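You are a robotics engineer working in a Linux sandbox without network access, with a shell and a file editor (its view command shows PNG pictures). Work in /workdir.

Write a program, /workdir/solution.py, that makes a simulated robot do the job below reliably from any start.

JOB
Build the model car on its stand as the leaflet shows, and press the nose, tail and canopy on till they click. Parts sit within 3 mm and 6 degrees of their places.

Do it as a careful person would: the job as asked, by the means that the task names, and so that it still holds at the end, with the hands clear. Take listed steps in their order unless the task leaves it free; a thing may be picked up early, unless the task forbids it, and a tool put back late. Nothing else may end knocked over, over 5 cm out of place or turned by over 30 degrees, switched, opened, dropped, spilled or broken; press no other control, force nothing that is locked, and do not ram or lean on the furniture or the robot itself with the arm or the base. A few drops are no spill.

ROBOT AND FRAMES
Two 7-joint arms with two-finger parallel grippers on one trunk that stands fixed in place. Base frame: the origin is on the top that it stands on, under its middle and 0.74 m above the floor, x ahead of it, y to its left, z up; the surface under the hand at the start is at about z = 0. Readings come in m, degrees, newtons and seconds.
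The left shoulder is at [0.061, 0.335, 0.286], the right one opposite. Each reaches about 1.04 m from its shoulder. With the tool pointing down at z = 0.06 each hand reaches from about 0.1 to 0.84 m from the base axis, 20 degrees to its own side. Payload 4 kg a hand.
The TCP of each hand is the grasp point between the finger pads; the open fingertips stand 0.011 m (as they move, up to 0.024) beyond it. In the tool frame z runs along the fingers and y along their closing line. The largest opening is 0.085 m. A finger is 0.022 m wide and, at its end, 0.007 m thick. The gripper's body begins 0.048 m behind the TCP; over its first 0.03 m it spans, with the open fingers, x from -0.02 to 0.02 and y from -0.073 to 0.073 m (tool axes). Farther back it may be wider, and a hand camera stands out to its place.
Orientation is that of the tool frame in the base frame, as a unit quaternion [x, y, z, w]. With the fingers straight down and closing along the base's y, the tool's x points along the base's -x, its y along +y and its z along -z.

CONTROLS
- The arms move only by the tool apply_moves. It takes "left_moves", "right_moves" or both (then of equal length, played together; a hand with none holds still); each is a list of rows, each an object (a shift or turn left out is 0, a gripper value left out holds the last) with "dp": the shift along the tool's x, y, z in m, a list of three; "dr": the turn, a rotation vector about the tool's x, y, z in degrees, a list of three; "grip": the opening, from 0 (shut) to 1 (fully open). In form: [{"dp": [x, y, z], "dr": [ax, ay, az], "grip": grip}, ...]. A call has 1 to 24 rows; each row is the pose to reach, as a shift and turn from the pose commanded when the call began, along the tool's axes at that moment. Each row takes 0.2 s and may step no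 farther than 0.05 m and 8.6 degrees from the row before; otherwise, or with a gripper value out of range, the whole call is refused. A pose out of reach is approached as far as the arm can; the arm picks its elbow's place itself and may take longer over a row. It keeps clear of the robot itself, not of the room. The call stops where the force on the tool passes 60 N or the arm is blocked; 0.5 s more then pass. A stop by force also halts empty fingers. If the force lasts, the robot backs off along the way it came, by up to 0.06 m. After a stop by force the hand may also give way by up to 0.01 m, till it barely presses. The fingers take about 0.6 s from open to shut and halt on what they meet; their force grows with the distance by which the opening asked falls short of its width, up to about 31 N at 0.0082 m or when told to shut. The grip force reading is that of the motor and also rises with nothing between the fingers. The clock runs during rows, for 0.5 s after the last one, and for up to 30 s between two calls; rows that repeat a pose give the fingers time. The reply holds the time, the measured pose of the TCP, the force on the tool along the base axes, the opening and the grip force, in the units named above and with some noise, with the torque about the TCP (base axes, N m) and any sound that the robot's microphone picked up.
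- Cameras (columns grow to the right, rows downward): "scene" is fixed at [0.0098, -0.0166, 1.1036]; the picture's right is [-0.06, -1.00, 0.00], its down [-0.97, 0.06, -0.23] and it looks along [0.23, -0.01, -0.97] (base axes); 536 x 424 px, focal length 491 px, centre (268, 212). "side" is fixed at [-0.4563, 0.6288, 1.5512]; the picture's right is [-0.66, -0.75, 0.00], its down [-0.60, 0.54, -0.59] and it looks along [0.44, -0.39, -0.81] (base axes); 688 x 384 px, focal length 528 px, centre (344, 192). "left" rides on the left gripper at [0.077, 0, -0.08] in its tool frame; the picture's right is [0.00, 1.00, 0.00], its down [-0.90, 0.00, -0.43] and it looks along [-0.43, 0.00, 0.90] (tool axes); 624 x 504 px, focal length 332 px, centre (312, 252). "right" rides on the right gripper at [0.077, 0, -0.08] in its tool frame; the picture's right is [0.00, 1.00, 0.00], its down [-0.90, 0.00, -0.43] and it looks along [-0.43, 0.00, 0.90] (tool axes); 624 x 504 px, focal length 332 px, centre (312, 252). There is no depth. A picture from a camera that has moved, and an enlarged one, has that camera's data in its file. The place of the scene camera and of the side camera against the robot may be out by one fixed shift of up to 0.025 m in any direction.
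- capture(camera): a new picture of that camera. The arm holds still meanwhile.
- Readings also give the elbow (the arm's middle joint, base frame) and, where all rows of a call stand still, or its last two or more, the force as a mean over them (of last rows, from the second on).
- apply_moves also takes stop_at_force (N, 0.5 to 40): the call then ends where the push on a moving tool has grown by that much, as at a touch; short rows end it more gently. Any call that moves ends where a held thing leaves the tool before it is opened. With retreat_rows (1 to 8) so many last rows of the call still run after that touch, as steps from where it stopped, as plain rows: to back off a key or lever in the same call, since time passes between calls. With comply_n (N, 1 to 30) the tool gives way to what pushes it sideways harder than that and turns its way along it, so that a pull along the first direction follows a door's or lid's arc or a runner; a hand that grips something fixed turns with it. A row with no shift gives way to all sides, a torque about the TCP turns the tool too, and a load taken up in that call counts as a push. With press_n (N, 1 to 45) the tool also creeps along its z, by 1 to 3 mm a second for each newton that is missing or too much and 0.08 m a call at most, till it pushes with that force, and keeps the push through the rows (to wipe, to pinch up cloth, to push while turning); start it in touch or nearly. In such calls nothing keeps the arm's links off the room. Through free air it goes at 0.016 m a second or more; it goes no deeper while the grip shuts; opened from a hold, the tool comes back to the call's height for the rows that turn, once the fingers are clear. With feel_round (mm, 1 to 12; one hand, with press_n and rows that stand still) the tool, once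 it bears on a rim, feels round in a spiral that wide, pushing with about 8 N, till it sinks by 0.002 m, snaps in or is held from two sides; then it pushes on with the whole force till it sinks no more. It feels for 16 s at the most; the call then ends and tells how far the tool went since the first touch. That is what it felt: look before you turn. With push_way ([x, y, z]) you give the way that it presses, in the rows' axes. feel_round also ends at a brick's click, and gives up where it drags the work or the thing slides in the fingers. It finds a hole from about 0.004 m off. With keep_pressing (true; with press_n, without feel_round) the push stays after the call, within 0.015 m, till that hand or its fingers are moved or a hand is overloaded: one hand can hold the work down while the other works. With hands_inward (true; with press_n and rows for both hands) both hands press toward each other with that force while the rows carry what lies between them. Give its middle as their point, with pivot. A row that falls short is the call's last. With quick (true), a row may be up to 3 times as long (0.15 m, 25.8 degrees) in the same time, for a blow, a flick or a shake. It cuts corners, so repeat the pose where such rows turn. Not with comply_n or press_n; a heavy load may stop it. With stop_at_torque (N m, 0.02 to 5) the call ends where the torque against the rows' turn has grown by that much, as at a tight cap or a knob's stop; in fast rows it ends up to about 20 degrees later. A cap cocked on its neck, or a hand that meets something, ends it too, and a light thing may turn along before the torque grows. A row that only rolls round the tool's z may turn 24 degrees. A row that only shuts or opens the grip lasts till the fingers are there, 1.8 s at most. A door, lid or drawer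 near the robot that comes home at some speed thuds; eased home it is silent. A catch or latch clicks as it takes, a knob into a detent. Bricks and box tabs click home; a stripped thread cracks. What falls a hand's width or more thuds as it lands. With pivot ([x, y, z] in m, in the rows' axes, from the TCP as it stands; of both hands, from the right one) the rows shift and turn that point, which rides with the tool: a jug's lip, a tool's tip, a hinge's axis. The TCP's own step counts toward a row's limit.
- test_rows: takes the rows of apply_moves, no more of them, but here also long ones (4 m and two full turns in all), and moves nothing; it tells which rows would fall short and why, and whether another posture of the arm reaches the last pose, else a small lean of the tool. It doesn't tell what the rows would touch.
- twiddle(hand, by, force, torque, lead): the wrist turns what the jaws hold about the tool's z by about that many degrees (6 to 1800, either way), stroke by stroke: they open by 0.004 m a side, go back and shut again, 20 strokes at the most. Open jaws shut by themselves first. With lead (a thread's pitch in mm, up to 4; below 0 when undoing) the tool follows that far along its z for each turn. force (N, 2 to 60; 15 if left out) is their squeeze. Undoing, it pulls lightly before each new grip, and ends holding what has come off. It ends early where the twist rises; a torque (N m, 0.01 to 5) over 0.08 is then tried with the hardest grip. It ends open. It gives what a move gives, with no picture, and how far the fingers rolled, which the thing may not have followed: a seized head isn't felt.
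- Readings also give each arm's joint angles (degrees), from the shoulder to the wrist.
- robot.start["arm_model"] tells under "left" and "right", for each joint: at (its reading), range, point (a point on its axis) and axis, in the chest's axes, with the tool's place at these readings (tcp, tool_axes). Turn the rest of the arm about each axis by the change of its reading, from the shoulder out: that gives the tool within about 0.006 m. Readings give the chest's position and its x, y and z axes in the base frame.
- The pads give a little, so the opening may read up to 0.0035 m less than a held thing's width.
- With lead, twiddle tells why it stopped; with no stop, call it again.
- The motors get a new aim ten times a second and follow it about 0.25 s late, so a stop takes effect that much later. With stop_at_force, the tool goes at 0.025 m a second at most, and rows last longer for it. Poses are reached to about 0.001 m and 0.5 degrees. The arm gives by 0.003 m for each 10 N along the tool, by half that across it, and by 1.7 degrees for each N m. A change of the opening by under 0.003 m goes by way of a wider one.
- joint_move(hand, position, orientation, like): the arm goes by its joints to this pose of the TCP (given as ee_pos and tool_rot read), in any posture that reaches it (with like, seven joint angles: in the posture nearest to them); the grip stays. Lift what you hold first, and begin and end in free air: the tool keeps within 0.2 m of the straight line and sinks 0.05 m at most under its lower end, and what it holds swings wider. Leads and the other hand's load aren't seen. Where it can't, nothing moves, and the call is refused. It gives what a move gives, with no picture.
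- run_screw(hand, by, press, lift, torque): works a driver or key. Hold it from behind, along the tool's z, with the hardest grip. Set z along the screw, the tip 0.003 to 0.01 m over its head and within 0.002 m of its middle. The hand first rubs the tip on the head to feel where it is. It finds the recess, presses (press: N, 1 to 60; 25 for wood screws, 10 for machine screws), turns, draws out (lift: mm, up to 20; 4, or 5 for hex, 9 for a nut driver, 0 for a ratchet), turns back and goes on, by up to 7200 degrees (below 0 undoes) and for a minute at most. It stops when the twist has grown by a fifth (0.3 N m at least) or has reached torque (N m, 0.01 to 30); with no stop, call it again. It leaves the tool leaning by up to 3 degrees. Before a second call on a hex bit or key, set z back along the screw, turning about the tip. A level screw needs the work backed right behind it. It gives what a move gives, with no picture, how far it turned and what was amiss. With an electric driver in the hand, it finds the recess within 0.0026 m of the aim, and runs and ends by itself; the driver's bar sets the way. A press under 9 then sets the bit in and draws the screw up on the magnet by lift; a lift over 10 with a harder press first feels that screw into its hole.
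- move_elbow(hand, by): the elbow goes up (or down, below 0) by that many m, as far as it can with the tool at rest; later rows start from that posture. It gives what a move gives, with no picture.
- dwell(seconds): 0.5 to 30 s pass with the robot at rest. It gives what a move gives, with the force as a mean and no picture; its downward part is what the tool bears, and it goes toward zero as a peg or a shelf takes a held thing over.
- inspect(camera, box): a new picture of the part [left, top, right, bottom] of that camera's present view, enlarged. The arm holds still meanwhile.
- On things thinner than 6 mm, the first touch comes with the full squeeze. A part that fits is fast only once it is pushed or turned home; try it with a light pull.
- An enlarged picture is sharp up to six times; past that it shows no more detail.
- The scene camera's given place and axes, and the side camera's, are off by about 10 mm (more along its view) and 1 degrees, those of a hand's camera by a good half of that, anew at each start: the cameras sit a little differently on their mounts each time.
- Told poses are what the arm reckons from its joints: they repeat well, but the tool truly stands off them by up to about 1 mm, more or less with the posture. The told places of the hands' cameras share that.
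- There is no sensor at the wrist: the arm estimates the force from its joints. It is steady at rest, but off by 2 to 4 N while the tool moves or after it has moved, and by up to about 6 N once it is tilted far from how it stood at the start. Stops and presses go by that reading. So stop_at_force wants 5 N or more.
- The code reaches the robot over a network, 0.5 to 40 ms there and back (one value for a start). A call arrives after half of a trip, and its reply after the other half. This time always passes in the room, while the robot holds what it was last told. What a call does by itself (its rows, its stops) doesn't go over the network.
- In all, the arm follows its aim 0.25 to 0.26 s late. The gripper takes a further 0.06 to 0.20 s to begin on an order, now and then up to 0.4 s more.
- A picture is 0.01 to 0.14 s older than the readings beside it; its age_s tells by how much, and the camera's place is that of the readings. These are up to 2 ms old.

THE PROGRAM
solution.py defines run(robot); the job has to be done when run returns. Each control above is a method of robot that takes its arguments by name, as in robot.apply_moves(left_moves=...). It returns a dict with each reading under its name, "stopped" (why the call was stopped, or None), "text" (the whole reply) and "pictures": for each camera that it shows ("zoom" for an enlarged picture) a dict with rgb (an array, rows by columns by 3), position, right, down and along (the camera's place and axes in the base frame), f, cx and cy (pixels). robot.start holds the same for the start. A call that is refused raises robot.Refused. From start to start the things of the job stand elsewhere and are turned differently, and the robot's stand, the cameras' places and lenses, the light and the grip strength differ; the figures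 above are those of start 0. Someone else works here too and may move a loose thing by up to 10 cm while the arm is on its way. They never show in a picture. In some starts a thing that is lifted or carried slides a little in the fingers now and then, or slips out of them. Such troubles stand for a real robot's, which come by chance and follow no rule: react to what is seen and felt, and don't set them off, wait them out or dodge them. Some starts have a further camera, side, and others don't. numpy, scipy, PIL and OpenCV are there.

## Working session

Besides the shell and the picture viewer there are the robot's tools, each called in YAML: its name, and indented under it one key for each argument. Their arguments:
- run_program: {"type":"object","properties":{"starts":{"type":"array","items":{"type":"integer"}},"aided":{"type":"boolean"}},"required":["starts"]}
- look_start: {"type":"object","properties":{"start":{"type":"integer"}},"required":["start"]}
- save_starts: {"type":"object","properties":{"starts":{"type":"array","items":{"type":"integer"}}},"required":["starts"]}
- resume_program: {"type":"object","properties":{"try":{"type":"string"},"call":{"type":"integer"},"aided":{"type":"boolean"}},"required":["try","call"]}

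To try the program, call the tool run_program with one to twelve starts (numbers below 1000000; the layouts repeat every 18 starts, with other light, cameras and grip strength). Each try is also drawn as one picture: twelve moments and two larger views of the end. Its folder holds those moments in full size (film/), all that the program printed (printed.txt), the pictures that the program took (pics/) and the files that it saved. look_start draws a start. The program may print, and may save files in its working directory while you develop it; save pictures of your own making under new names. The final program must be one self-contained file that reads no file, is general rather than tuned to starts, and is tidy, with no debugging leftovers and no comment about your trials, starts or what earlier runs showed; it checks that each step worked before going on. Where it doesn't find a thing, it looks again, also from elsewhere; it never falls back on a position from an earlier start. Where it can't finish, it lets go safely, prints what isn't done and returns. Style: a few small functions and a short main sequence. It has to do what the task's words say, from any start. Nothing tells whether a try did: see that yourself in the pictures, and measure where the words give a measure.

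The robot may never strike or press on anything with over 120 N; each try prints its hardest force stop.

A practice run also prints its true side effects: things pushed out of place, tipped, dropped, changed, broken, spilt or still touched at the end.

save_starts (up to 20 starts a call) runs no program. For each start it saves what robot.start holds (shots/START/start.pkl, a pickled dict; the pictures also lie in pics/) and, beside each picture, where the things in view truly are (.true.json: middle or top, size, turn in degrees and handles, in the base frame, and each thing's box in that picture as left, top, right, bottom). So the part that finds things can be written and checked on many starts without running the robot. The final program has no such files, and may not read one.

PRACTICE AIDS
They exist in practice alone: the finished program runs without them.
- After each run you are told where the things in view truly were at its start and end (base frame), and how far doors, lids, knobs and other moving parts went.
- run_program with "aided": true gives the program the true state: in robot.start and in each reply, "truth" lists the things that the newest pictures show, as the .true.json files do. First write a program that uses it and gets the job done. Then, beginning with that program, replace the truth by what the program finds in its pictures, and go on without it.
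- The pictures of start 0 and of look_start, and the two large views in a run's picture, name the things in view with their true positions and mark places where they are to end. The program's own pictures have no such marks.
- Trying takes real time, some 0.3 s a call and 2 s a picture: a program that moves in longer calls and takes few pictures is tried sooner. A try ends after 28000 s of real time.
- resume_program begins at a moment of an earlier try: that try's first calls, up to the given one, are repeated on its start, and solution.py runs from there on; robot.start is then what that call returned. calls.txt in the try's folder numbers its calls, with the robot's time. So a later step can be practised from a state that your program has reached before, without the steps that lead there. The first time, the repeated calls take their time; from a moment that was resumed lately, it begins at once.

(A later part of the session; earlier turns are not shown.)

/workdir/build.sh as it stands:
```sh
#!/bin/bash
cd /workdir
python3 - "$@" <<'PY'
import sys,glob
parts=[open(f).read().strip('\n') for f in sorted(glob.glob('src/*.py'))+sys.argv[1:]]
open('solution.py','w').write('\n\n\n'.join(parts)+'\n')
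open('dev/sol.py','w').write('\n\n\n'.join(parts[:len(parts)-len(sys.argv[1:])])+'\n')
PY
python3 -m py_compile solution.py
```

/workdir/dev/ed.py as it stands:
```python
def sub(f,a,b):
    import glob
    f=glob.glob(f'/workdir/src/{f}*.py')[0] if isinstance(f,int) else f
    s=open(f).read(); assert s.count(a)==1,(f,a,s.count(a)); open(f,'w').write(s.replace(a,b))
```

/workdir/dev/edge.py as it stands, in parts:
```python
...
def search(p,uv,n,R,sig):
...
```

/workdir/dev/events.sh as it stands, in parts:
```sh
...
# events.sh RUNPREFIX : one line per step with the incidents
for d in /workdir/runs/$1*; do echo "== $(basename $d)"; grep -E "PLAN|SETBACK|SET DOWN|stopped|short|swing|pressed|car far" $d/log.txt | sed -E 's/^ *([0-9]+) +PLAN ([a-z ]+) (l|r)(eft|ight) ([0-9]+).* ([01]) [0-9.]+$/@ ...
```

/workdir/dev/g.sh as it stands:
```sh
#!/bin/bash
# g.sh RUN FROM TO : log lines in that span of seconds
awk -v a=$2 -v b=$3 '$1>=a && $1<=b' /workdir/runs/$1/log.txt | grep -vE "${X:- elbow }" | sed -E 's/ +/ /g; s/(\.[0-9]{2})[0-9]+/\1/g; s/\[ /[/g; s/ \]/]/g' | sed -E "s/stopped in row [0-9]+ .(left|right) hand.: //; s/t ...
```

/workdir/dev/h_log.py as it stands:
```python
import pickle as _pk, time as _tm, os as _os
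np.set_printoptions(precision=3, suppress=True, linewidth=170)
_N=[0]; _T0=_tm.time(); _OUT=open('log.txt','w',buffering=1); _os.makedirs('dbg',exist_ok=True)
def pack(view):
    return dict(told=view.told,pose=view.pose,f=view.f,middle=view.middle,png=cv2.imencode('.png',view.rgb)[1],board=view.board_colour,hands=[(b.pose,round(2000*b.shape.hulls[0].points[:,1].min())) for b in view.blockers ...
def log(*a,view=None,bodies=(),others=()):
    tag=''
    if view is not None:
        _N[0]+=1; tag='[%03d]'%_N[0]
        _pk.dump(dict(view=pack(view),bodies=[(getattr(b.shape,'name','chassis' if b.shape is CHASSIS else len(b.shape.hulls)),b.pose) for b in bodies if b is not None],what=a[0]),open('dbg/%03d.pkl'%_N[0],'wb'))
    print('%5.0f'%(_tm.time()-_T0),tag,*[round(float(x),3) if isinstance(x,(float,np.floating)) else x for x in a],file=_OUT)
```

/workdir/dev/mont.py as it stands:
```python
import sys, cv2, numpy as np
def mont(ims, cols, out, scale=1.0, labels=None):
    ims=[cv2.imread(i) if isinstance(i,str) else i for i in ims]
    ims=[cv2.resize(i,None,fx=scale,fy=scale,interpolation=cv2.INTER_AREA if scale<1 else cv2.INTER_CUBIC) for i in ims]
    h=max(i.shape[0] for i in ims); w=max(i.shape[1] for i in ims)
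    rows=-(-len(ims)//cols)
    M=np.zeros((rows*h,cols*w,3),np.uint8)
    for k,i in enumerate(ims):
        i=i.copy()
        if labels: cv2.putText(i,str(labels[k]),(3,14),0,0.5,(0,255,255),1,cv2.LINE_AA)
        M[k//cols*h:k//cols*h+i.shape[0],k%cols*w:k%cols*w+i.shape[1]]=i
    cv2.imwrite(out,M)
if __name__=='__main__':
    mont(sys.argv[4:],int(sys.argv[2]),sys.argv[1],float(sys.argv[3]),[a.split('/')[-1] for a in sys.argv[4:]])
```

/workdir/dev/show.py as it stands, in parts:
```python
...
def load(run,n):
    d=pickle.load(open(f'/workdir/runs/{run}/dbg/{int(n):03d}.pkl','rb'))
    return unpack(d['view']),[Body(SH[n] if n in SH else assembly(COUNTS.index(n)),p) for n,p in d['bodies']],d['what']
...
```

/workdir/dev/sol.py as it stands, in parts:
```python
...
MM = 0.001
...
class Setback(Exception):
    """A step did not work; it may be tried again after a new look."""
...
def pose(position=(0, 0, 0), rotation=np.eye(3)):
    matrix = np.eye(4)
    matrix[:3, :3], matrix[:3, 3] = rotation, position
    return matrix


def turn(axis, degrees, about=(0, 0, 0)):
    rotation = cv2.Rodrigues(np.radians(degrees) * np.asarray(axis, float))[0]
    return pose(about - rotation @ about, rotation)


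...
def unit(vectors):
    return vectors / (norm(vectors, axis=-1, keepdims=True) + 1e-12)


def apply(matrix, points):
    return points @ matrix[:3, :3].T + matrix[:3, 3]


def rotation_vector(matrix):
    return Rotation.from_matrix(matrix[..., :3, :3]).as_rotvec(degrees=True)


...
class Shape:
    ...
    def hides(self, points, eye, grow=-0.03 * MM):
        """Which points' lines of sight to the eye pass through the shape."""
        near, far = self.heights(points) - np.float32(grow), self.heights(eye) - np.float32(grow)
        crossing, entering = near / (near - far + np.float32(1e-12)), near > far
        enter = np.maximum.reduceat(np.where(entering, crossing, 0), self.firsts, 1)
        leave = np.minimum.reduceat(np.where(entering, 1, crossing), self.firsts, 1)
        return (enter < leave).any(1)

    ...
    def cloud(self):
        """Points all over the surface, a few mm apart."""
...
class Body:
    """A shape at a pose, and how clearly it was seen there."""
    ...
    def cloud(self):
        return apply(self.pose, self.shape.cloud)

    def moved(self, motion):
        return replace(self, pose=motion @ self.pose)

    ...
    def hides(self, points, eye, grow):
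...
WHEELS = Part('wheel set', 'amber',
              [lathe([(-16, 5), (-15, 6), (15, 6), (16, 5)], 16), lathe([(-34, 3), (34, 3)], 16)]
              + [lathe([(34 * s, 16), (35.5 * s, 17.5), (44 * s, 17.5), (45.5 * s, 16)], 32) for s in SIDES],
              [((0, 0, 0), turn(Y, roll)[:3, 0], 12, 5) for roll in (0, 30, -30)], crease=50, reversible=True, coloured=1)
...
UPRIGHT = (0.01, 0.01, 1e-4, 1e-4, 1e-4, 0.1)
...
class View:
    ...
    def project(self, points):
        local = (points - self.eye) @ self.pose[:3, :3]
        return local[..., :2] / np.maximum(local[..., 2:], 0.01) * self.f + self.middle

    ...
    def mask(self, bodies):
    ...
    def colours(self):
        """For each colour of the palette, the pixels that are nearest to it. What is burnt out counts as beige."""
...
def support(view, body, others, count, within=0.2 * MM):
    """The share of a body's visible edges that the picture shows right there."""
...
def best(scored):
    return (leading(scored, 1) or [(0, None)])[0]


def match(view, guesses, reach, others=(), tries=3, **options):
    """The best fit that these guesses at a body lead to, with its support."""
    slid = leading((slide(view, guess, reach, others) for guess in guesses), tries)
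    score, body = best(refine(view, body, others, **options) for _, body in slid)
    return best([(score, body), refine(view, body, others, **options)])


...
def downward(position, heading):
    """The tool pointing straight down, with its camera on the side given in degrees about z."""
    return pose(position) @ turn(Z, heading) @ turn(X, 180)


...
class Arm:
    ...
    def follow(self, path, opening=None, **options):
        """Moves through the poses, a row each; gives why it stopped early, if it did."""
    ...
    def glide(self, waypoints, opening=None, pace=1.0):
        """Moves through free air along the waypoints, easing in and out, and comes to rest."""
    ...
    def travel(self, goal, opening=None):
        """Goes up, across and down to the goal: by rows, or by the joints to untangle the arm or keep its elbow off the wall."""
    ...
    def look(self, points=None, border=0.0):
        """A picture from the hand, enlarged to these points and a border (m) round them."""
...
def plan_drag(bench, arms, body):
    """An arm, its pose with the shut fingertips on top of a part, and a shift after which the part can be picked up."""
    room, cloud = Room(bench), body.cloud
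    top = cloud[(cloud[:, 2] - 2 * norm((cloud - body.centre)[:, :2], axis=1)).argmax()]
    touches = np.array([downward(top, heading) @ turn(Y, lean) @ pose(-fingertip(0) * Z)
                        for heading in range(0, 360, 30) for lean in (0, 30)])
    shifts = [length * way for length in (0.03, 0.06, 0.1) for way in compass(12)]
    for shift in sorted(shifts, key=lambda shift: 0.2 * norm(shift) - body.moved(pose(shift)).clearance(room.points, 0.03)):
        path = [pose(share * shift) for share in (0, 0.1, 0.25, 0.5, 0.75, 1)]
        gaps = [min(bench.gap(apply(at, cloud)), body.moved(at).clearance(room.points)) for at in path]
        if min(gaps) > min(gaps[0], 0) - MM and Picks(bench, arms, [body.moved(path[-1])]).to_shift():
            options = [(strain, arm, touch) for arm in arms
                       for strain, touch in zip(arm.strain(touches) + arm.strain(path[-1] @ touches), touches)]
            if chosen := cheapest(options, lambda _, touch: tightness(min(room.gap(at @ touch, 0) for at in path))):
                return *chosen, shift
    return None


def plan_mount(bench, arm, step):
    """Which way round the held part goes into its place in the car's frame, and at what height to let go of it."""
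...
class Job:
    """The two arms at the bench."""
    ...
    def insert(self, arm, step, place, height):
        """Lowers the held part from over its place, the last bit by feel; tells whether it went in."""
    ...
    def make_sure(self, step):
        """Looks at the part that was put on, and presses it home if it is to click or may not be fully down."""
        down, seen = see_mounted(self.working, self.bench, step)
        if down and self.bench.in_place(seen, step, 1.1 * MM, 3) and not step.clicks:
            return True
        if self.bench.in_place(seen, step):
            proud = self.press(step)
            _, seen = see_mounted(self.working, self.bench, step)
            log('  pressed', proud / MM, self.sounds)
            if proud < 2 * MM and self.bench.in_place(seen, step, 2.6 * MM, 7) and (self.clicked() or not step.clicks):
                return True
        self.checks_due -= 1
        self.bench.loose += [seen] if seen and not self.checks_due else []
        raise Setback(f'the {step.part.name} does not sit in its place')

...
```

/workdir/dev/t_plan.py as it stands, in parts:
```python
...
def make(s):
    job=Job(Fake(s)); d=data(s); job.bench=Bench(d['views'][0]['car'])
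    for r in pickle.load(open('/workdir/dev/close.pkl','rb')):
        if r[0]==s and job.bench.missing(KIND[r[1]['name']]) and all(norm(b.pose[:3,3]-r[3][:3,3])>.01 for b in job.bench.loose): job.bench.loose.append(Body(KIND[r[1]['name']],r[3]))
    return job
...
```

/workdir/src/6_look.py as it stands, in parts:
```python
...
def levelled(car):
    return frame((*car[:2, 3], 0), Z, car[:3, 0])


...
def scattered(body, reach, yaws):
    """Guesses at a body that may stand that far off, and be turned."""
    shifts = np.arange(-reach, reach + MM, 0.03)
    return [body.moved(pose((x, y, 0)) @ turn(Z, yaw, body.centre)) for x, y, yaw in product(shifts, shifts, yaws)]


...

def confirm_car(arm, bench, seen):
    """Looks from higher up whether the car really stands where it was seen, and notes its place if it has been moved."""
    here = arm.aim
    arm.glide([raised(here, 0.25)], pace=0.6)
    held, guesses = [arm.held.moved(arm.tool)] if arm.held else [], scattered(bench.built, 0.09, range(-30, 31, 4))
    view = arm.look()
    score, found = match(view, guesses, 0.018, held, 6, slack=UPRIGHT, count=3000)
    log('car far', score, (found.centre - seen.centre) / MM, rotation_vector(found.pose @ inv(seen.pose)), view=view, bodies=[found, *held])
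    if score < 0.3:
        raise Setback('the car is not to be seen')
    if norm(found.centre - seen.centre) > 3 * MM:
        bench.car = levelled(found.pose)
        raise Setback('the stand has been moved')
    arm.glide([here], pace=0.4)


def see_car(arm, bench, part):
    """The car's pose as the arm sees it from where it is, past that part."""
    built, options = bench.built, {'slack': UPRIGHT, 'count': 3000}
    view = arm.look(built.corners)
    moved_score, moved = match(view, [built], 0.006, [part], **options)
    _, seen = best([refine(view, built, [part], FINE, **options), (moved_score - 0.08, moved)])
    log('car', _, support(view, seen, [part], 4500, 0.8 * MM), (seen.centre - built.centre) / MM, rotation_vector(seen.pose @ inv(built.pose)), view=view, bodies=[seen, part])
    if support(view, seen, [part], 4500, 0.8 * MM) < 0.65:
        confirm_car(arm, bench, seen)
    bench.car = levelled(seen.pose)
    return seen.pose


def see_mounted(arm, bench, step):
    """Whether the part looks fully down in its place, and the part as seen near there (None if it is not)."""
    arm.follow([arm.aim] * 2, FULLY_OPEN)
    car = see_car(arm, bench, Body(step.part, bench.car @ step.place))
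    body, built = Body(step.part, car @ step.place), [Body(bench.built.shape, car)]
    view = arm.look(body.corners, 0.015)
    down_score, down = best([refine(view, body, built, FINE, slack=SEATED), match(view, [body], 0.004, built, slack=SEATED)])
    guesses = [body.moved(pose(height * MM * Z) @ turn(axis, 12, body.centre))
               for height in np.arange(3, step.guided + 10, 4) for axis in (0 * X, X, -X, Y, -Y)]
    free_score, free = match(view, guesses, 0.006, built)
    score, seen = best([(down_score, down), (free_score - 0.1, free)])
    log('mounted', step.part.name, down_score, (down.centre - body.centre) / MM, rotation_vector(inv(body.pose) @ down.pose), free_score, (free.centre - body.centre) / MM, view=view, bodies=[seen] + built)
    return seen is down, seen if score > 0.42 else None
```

```bash
cd /workdir && for s in 22 28; do echo == $s; grep -E "EMPTY|SHOVE|SETBACK|car far|SET DOWN|PLAN|found wheel|DRAG|dragged" runs/022_start$s/log.txt | sed -E 's/ +/ /g; s/(\.[0-9]{3})[0-9]+/\1/g' | cut -c1-120 | head -34; done
```

```text
== 22
 134 [026] found wheel set 0.744 [ 0.205 -0.098 0.03 ] [-0. -0. 1.]
 141 [029] found wheel set 0.72 [0.419 0.253 0.017] [0. 0. 1.]
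 152 EMPTY wheel set False
 153 PLAN wheel set right 1.968 0.012 [ 0. -0.259 -0.966] 0 72.8
 165 SHOVE [-55.389 -63.191 0. ] [ 0. 0. -0.057]
 168 SETBACK the wheel set slipped out of the fingers
 180 [038] found wheel set 0.109 [ 0.254 -0.285 0.046] [ 0. -0. 1.]
 186 [040] found wheel set 0.873 [ 0.044 -0.046 0.018] [0. 0. 1.]
 188 PLAN wheel set left 1.968 0.012 [ 0. 0. -1.] 0 162.5
 207 SETBACK the left arm fell short
 208 SET DOWN [ 0.395 -0.105 0.029] [0. 0. 1.]
 217 PLAN wheel set right 2.323 0.012 [ 0. 0.259 -0.966] 0 159.8
 223 SETBACK the wheel set is no longer there
 230 [048] found wheel set 0.672 [ 0.396 -0.105 0.037] [-0.158 -0.196 0.968]
 232 PLAN wheel set left 1.968 0.012 [ 0. 0. -1.] 0 216.8
 249 SETBACK the left arm fell short
 250 SET DOWN [ 0.395 -0.105 0.029] [0. 0. 1.]
 259 PLAN wheel set right 2.496 0.012 [ 0.483 0.259 -0.837] 0 213.6
 265 SETBACK the wheel set is no longer there
 272 [056] found wheel set 0.714 [ 0.395 -0.104 0.037] [-0. 0.195 0.981]
 274 PLAN wheel set right 2.431 0.012 [ 0.483 -0.259 -0.837] 0 267.9
 298 [061] car far 0.47 [56.803 63.16 -0.002] [-0. -0. -0.945]
 298 SETBACK the stand has been moved
 299 SET DOWN [ 0.425 -0.345 0.029] [0. 0. 1.]
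 310 PLAN wheel set right 2.323 0.012 [ 0. 0.259 -0.966] 0 315.3
 338 EMPTY wheel set False
 341 SETBACK the wheel set cannot be gripped where it lies
 349 [074] found wheel set 0.869 [ 0.044 -0.047 0.017] [-0. 0. 1.]
 352 SETBACK the wheel set cannot be gripped where it lies
 356 [076] found wheel set 0.868 [ 0.044 -0.047 0.018] [-0. -0. 1.]
 359 SETBACK the wheel set cannot be gripped where it lies
 363 [078] found wheel set 0.856 [ 0.044 -0.047 0.018] [-0. 0. 1.]
 367 SETBACK the wheel set cannot be gripped where it lies
 370 [080] found wheel set 0.869 [ 0.044 -0.046 0.017] [-0. 0. 1.]
== 28
 154 [028] found wheel set 0.869 [0.389 0.454 0.017] [-0. 0. 1.]
 158 [030] found wheel set 0.793 [0.212 0.4 0.023] [-0.276 -0.146 0.95 ]
 162 EMPTY wheel set False
 163 PLAN wheel set left 1.968 0.012 [ 0. 0. -1.] 0 133.9
 171 SHOVE [-20.004 76.636 0. ] [ 0. 0. -13.485]
 184 [037] car far 0.683 [ 19.429 -76.577 -0.028] [ 0. 0. 13.857]
 184 SETBACK the stand has been moved
 184 SET DOWN [0.426 0.156 0.029] [0. 0. 1.]
 193 PLAN wheel set left 1.968 0.012 [ 0. 0. -1.] 0 171.6
 226 EMPTY wheel set False
 227 PLAN wheel set left 6.19 0.012 [ 0. 0.5 -0.866] 0 204.4
 236 SHOVE [22.913 13.538 0. ] [0. 0. 0.]
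 244 [053] car far 0.372 [88.331 4.239 -0.003] [ 0. -0. -8.353]
 244 SETBACK the stand has been moved
 245 SET DOWN [ 0.276 -0.024 0.029] [0. 0. 1.]
 254 PLAN wheel set left 1.968 0.012 [ 0. 0. -1.] 0 234.8
 258 SETBACK the wheel set is no longer there
 267 [057] found wheel set 0.745 [ 0.305 -0.066 0.046] [0. 0. 1.]
 268 PLAN wheel set right 1.968 0.012 [ 0. 0. -1.] 0 253.8
 273 SETBACK something is in the way of the wheel set
 278 [060] found wheel set 0.626 [ 0.305 -0.066 0.046] [-0. -0. 1.]
 278 PLAN wheel set left 1.968 0.012 [ 0. 0. -1.] 0 250.1
 288 SETBACK something is in the way of the wheel set
 296 [063] found wheel set 0.652 [ 0.305 -0.066 0.046] [0. 0. 1.]
 296 PLAN wheel set right 1.968 0.012 [ 0. 0. -1.] 0 293.2
 305 SETBACK something is in the way of the wheel set
 311 [066] found wheel set 0.642 [ 0.305 -0.066 0.046] [-0. 0. 1.]
 312 PLAN wheel set left 1.968 0.012 [ 0. 0. -1.] 0 289.7
 322 SETBACK something is in the way of the wheel set
 331 [069] found wheel set 0.643 [ 0.305 -0.066 0.046] [0. 0. 1.]
 331 PLAN wheel set right 2.747 0.012 [-0.5 0. -0.866] 0 345.4
 338 SETBACK something is in the way of the wheel set
 345 [072] found wheel set 0.687 [ 0.305 -0.066 0.046] [-0. 0. 1.]
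 346 PLAN wheel set right 2.747 0.012 [-0.5 0. -0.866] 0 367.0
```

```bash
cd /workdir && for s in 63 8; do echo == $s; grep -B1 "EMPTY" runs/022_start$s/log.txt | grep mounted | sed -E 's/\[[^]]*\]//g; s/ +/ /g; s/^ ?[0-9]+ mounted//' | tr '\n' '|'; echo;  grep -E "SHOVE|SETBACK|car far|stopped" runs/022_start$s/log.txt | grep -v "force on the tool changed" | sed -E 's/ +/ /g; s/(\.[0-9]{2})[0-9]+/\1/g' | cut -c1-80; done
```

```text
== 63
 wheel set 0.228 0.251 | wheel set 0.201 0.183 | battery block 0.352 0.431 | cabin floor 0.241 0.427 | seat 0.268 0.313 | seat 0.241 0.334 | dashboard 0.288 0.295 | side panel 0.509 0.676 | side panel 0.3 0.633 | nose 0.306 0.427 | tail 0.242 0.356 | canopy 0.4 0.466 | rear wing 0.395 0.499 |
 200 SHOVE [14.34 10.07 0. ] [0. 0. 0.]
 210 [049] car far 0.53 [-5.32 -5.83 -0.01] [0. 0. 0.33]
 210 SETBACK the stand has been moved
 268 stopped left stopped in row 13 (left hand): the held thing left the tool; t
 268 SETBACK the battery block slipped out of the fingers
 483 SHOVE [-5.42 51.77 0. ] [0. 0. 0.]
 495 [125] car far 0.58 [ -0.19 -58.51 0.00] [ 0. 0. -0.1]
 495 SETBACK the stand has been moved
 602 SHOVE [-17.88 -36.08 0. ] [ 0. 0. 13.90]
 615 [152] car far 0.38 [19.56 36.30 0.00] [ 0. 0. -12.24]
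 615 SETBACK the stand has been moved
 620 stopped right stopped in row 7 (right hand): the held thing left the tool; 
 620 SETBACK the nose slipped out of the fingers
 643 SETBACK the nose is no longer there
 660 SETBACK the nose lies otherwise
 676 SETBACK the nose lies otherwise
 700 stopped right stopped in row 7 (right hand): the held thing left the tool; 
 700 SETBACK the nose slipped out of the fingers
 730 stopped left stopped in row 24 (left hand): the held thing left the tool; t
 730 SETBACK the nose slipped out of the fingers
 802 stopped right out of reach [-0.7 0.2 0.1] [ 0.35 -0.30 0.21]
 899 SHOVE [-24.78 42.24 0. ] [0. 0. 0.]
 910 [194] car far 0.52 [ 24.44 -41.67 0. ] [ 0. -0. 0.05]
 910 SETBACK the stand has been moved
 974 SHOVE [-17.69 19.30 0. ] [ 0. 0. -11.74]
 989 [212] car far 0.42 [ -15.58 -106.43 -0.00] [ 0. -0. 8.49]
 989 SETBACK the stand has been moved
 1006 SETBACK the canopy is no longer there
 1059 [224] car far 0.67 [42.83 78.27 0. ] [-0. 0. -0.39]
 1059 SETBACK the stand has been moved
== 8
 wheel set 0.228 0.301 | wheel set 0.191 0.206 | battery block 0.344 0.387 | cabin floor 0.259 0.425 | seat 0.306 0.387 | seat 0.277 0.598 | dashboard 0.298 0.329 | side panel 0.508 0.685 | side panel 0.387 0.603 | nose 0.268 0.413 | tail 0.249 0.375 | canopy 0.417 0.4 | rear wing 0.382 0.5 |
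 182 SHOVE [-13.27 37.04 0. ] [0. 0. 3.63]
 193 [042] car far 0.62 [ 12.80 -36.89 -0.01] [-0. 0. -3.83]
 193 SETBACK the stand has been moved
 249 SHOVE [-31.37 -93.18 0. ] [0. 0. 6.46]
 259 [058] car far 0.64 [31.34 93.55 -0.01] [-0. 0. -6.15]
 259 SETBACK the stand has been moved
 277 SETBACK the wheel set is no longer there
 342 SHOVE [-14.18 88.03 0. ] [0. 0. 0.]
 353 [081] car far 0.56 [ 13.81 -88.50 0.00] [ 0. 0. -0.06]
 353 SETBACK the stand has been moved
 405 SHOVE [ 10.70 -34.47 0. ] [0. 0. 0.]
 416 [097] car far 0.49 [-10.13 34.13 0.00] [0. 0. 0.17]
 416 SETBACK the stand has been moved
 566 stopped right stopped in row 7 (right hand): the held thing left the tool; 
 566 SETBACK the side panel slipped out of the fingers
 590 SHOVE [-1.09 -9.19 0. ] [0. 0. 0.]
 724 SHOVE [-20.06 51.21 0. ] [0. 0. 0.]
 764 [176] car far 0.6 [ 17.10 -51.15 -0.00] [-0. 0. 0.86]
 764 SETBACK the stand has been moved
 839 SHOVE [ -0.32 -25.18 0. ] [0. 0. 0.]
 850 [194] car far 0.56 [-0.63 24.32 0.00] [0. 0. 0.46]
 850 SETBACK the stand has been moved
 920 SHOVE [-27.03 32.17 0. ] [0. 0. 0.]
 932 [212] car far 0.65 [ 27.11 -32.62 0.00] [0. 0. 0.40]
 932 SETBACK the stand has been moved
```

```bash
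cd /workdir && W=120 dev/g.sh 022_start8 590 604; W=120 dev/g.sh 022_start8 724 764; grep "mounted battery" runs/022_start8/log.txt | cut -c1-120; cat > /tmp/c3.py <<'E'
import sys; sys.path.insert(0,'/workdir/dev')
from show import *
import re,collections
S=collections.defaultdict(list); P=[]
for f in sorted(glob.glob('runs/01[689]_*/log.txt')+glob.glob('runs/02[12]_*/log.txt')):
    L=open(f).readlines()+['']
    for l,nx in zip(L,L[1:]):
        m=re.search(r'pressed (\S+)',l)
        if m: P.append(float(m[1]))
        m=re.search(r'\[(\d+)\] mounted',l)
        if not m: continue
        v,(b,car),_=load(f.split('/')[1],m[1])
        pts=apply(b.pose,b.shape.coloured.cloud[::3]); 
        keep=~np.any([o.hides(pts,v.eye,-0.1*MM) for o in [car,*v.blockers]],axis=0)
        px=np.clip(np.rint(v.project(pts[keep])).astype(int),0,v.size-1)
        S[b.shape.name,'EMPTY' in nx].append((v.colours[b.shape.colour][px[:,1],px[:,0]].mean(),v.colours[b.shape.colour][v.mask([Body(b.shape.coloured,b.pose)])].mean()))
for k,v in sorted(S.items()):
    v=np.sort(v,0); print(k,len(v),(v[::-1][:4] if k[1] else v[:4]).T.round(2).tolist())
print(np.sort(P)[[0,1,2,-3,-2,-1]])
E
python3 /tmp/c3.py
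```

```text
 590 [143] held 0.98 [-0.15 0.88 0.19] [0.09 0.14 -0.08]
 590 SHOVE [-1.09 -9.19 0.] [0. 0. 0.]
 594 [144] held 0.94 [0.32 -0.15 -0.46] [-0.32 0.15 -0.11]
 595 [145] car 0.55 0.85 [1.21 9.39 -0.04] [-0. -0. -0.01]
 598 [146] held 0.93 [-0.33 0.42 -0.00] [0.20 0.03 -0.11]
 600 [147] car 0.63 0.85 [0.04 -0.11 -0.03] [-0. -0. 0.00]
 604 [148] held 0.91 [0.04 -0.11 0.00] [-0.09 0.05 -0.01]
 724 [170] held 0.74 [0.28 -0.60 -0.53] [-0.26 -0.01 -0.19]
 724 SHOVE [-20.06 51.21 0.] [0. 0. 0.]
 725 SET DOWN [0.37 -0.01 0.02] [0. 0. 1.]
 728 [171] held 0.80 [-0.69 0.15 0.25] [0.19 -0.23 -0.10]
 736 PLAN nose left 3.75 0.06 [-0.29 0. -0.95] 0 781.2
 743 [172] before pick 0.62 [0.15 0.36 -0.46] [0.00 -0.39 -0.11]
 748 gripped 0.06 0.06 40.8 [-1. 0.4 2.] [-0.41 0.21 -0.11]
 750 [173] held 0.74 [-0.02 0.01 -0.17] [0.75 0.03 0.50]
 754 [174] held 0.70 [0.01 0.22 0.07] [0.02 -0.04 0.08]
 756 [175] car 0.12 0.25 [-0.62 -0.64 0.00] [-0. 0. 0.03]
 764 [176] car far 0.6 [17.10 -51.15 -0.00] [-0. 0. 0.86]
 764 SETBACK the stand has been moved
  330 [076] mounted battery block 0.344 [ 0.7   -0.211 -0.017] [-0.008 -0.001 -0.004] 0.387 [ 7.169 -2.229  8.306]
  386 [090] mounted battery block 0.739 [-0.014 -0.283  0.108] [-0.016  0.011  0.105] 0.739 [ 0.029 -0.687  0.893]
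('battery block', False) 36 [[0.88, 0.88, 0.88, 0.88], [0.92, 0.92, 0.93, 0.93]]
('battery block', True) 2 [[0.0, 0.0], [0.0, 0.0]]
('cabin floor', False) 35 [[0.72, 0.75, 0.76, 0.76], [0.56, 0.64, 0.66, 0.67]]
('cabin floor', True) 2 [[0.01, 0.0], [0.0, 0.0]]
('canopy', False) 72 [[0.97, 0.97, 0.97, 0.97], [0.99, 0.99, 0.99, 0.99]]
('canopy', True) 2 [[0.28, 0.25], [0.23, 0.2]]
('dashboard', False) 35 [[0.84, 0.88, 0.89, 0.89], [0.96, 0.97, 0.97, 0.97]]
('dashboard', True) 2 [[0.35, 0.3], [0.23, 0.18]]
('nose', False) 70 [[0.9, 0.91, 0.91, 0.92], [0.87, 0.88, 0.89, 0.89]]
('nose', True) 2 [[0.03, 0.01], [0.01, 0.01]]
('rear wing', False) 63 [[0.81, 0.81, 0.82, 0.82], [0.95, 0.95, 0.95, 0.95]]
('rear wing', True) 2 [[0.03, 0.03], [0.04, 0.04]]
('seat', False) 72 [[0.8, 0.8, 0.81, 0.81], [0.94, 0.97, 0.97, 0.97]]
('seat', True) 4 [[0.01, 0.0, 0.0, 0.0], [0.01, 0.0, 0.0, 0.0]]
('side panel', False) 93 [[0.72, 0.73, 0.75, 0.77], [0.65, 0.65, 0.66, 0.67]]
('side panel', True) 4 [[0.01, 0.0, 0.0, 0.0], [0.03, 0.0, 0.0, 0.0]]
('tail', False) 70 [[0.87, 0.91, 0.91, 0.92], [0.84, 0.85, 0.87, 0.88]]
('tail', True) 2 [[0.01, 0.01], [0.01, 0.01]]
('wheel set', False) 74 [[0.63, 0.63, 0.64, 0.64], [0.65, 0.65, 0.66, 0.67]]
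('wheel set', True) 8 [[0.0, 0.0, 0.0, 0.0], [0.0, 0.0, 0.0, 0.0]]
[-2.348 -2.297 -2.297  0.25   0.25   2.504]
```

```bash
cd /workdir && PYTHONPATH=dev python3 - <<'E'
from ed import sub
s=open('src/6_look.py').read()
a=s.index('def confirm_car'); b=s.index('def see_car')
sub(6,s[a:b],'''def confirm_car(arm, bench, seen):
    """Looks from higher up whether the car really stands where it was seen, and notes its place if it has been moved."""
    here = arm.aim
    arm.travel(downward((*bench.car[:2, 3], 0.25), 0))
    view, held = arm.look(), [arm.held.moved(arm.tool)] if arm.held else []
    fits = [match(view, guesses, reach, held, 8, slack=UPRIGHT, count=3000)[1]
            for guesses, reach in (([seen], 0.003), (scattered(seen, 0.09, range(-30, 31, 3)), 0.018))]
    score, found = best((support(view, body, held, 4500, 0.8 * MM), body) for body in fits)
    log('car far', score, (found.centre - seen.centre) / MM, rotation_vector(found.pose @ inv(seen.pose)), view=view, bodies=[found, *held])
    if score < 0.5:
        raise Setback('the car is not to be seen')
    if norm(found.centre - seen.centre) > 3 * MM:
        bench.car = levelled(found.pose)
        raise Setback('the stand has been moved')
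    arm.travel(here)


''')
sub(6,'''    return seen is down, seen if score > 0.42 else None''','''    coloured = view.colours[step.part.colour][view.mask([Body(step.part.coloured, seen.pose)])]
    return seen is down, seen if score > 0.42 and coloured.sum() > 0.3 * len(coloured) else None''')
sub(8,"if proud < 2 * MM and","if -5 * MM < proud < 2 * MM and")
sub(7,"for lean in (0, 30)])","for lean in (0, 30, 50)])")
E
./build.sh dev/h_log.py && cat > /tmp/w.py <<'E'
import sys; sys.path.insert(0,'/workdir/dev')
from t_plan import *
import show
job=make(4); B=job.bench; B.done=1
v,(b,),_=show.load('022_start22',74)
B.loose=[x for x in B.loose if x.shape is not WHEELS]
b=Body(WHEELS,b.pose); print(b.centre)
d=plan_drag(B,job.arms,b); print(d and (d[0].name,d[1],d[2]))
E
cd dev && python3 /tmp/w.py
```

```text
[ 0.044 -0.047  0.017]
None
```

```bash
cd /workdir && PYTHONPATH=dev python3 - <<'E'
from ed import sub
sub(7,"for lean in (0, 30, 50)])","for lean in (0, 30)])")
E
cat > dev/h_drop.py <<'E'
_START = int(_os.getcwd().rsplit('start', 1)[1]); _RNG = np.random.default_rng(_START)
_carry = Job.carry_out
def carry(self, step):
    self.shove = self.drop = None
    if _START % 4 == 0:
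        if _RNG.random() < 0.6:
            self.shove = pose(_RNG.uniform(0.008, 0.1) * unit(_RNG.normal(size=3) * (0.5, 1, 0))) @ turn(Z, _RNG.uniform(-15, 15) * _RNG.integers(2), self.bench.car[:3, 3])
    elif _RNG.random() < 0.15 + 0.04 * self.bench.done:
        self.drop = pose(_RNG.choice([0, 0.02, 0.06]) * _RNG.uniform(-1, 1, 3) * (1, 1, 0))
    _carry(self, step)
Job.carry_out = carry
_mount = Job.mount
def mount(self, arm, step):
    if self.shove is not None and plan_mount(self.bench, arm, step):
        log('SHOVE', (self.shove @ self.bench.car - self.bench.car)[:3, 3] / MM, rotation_vector(self.shove))
        self.bench.car, self.shove = self.shove @ self.bench.car, None
    return _mount(self, arm, step)
Job.mount = mount
_insert = Job.insert
def insert(self, arm, step, place, height):
    if self.drop is not None:
        drop, self.drop = self.drop, None
        arm.glide([drop @ arm.aim])
        arm.held = None
        arm.follow([arm.aim] * 2, arm.held_width + 0.01)
        log('DROP', step.part.name, drop[:3, 3] / MM)
        raise Setback('let fall')
    return _insert(self, arm, step, place, height)
Job.insert = insert
ATTEMPTS = 9
E
./build.sh dev/h_log.py dev/h_drop.py
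```

```text
(no output)
```

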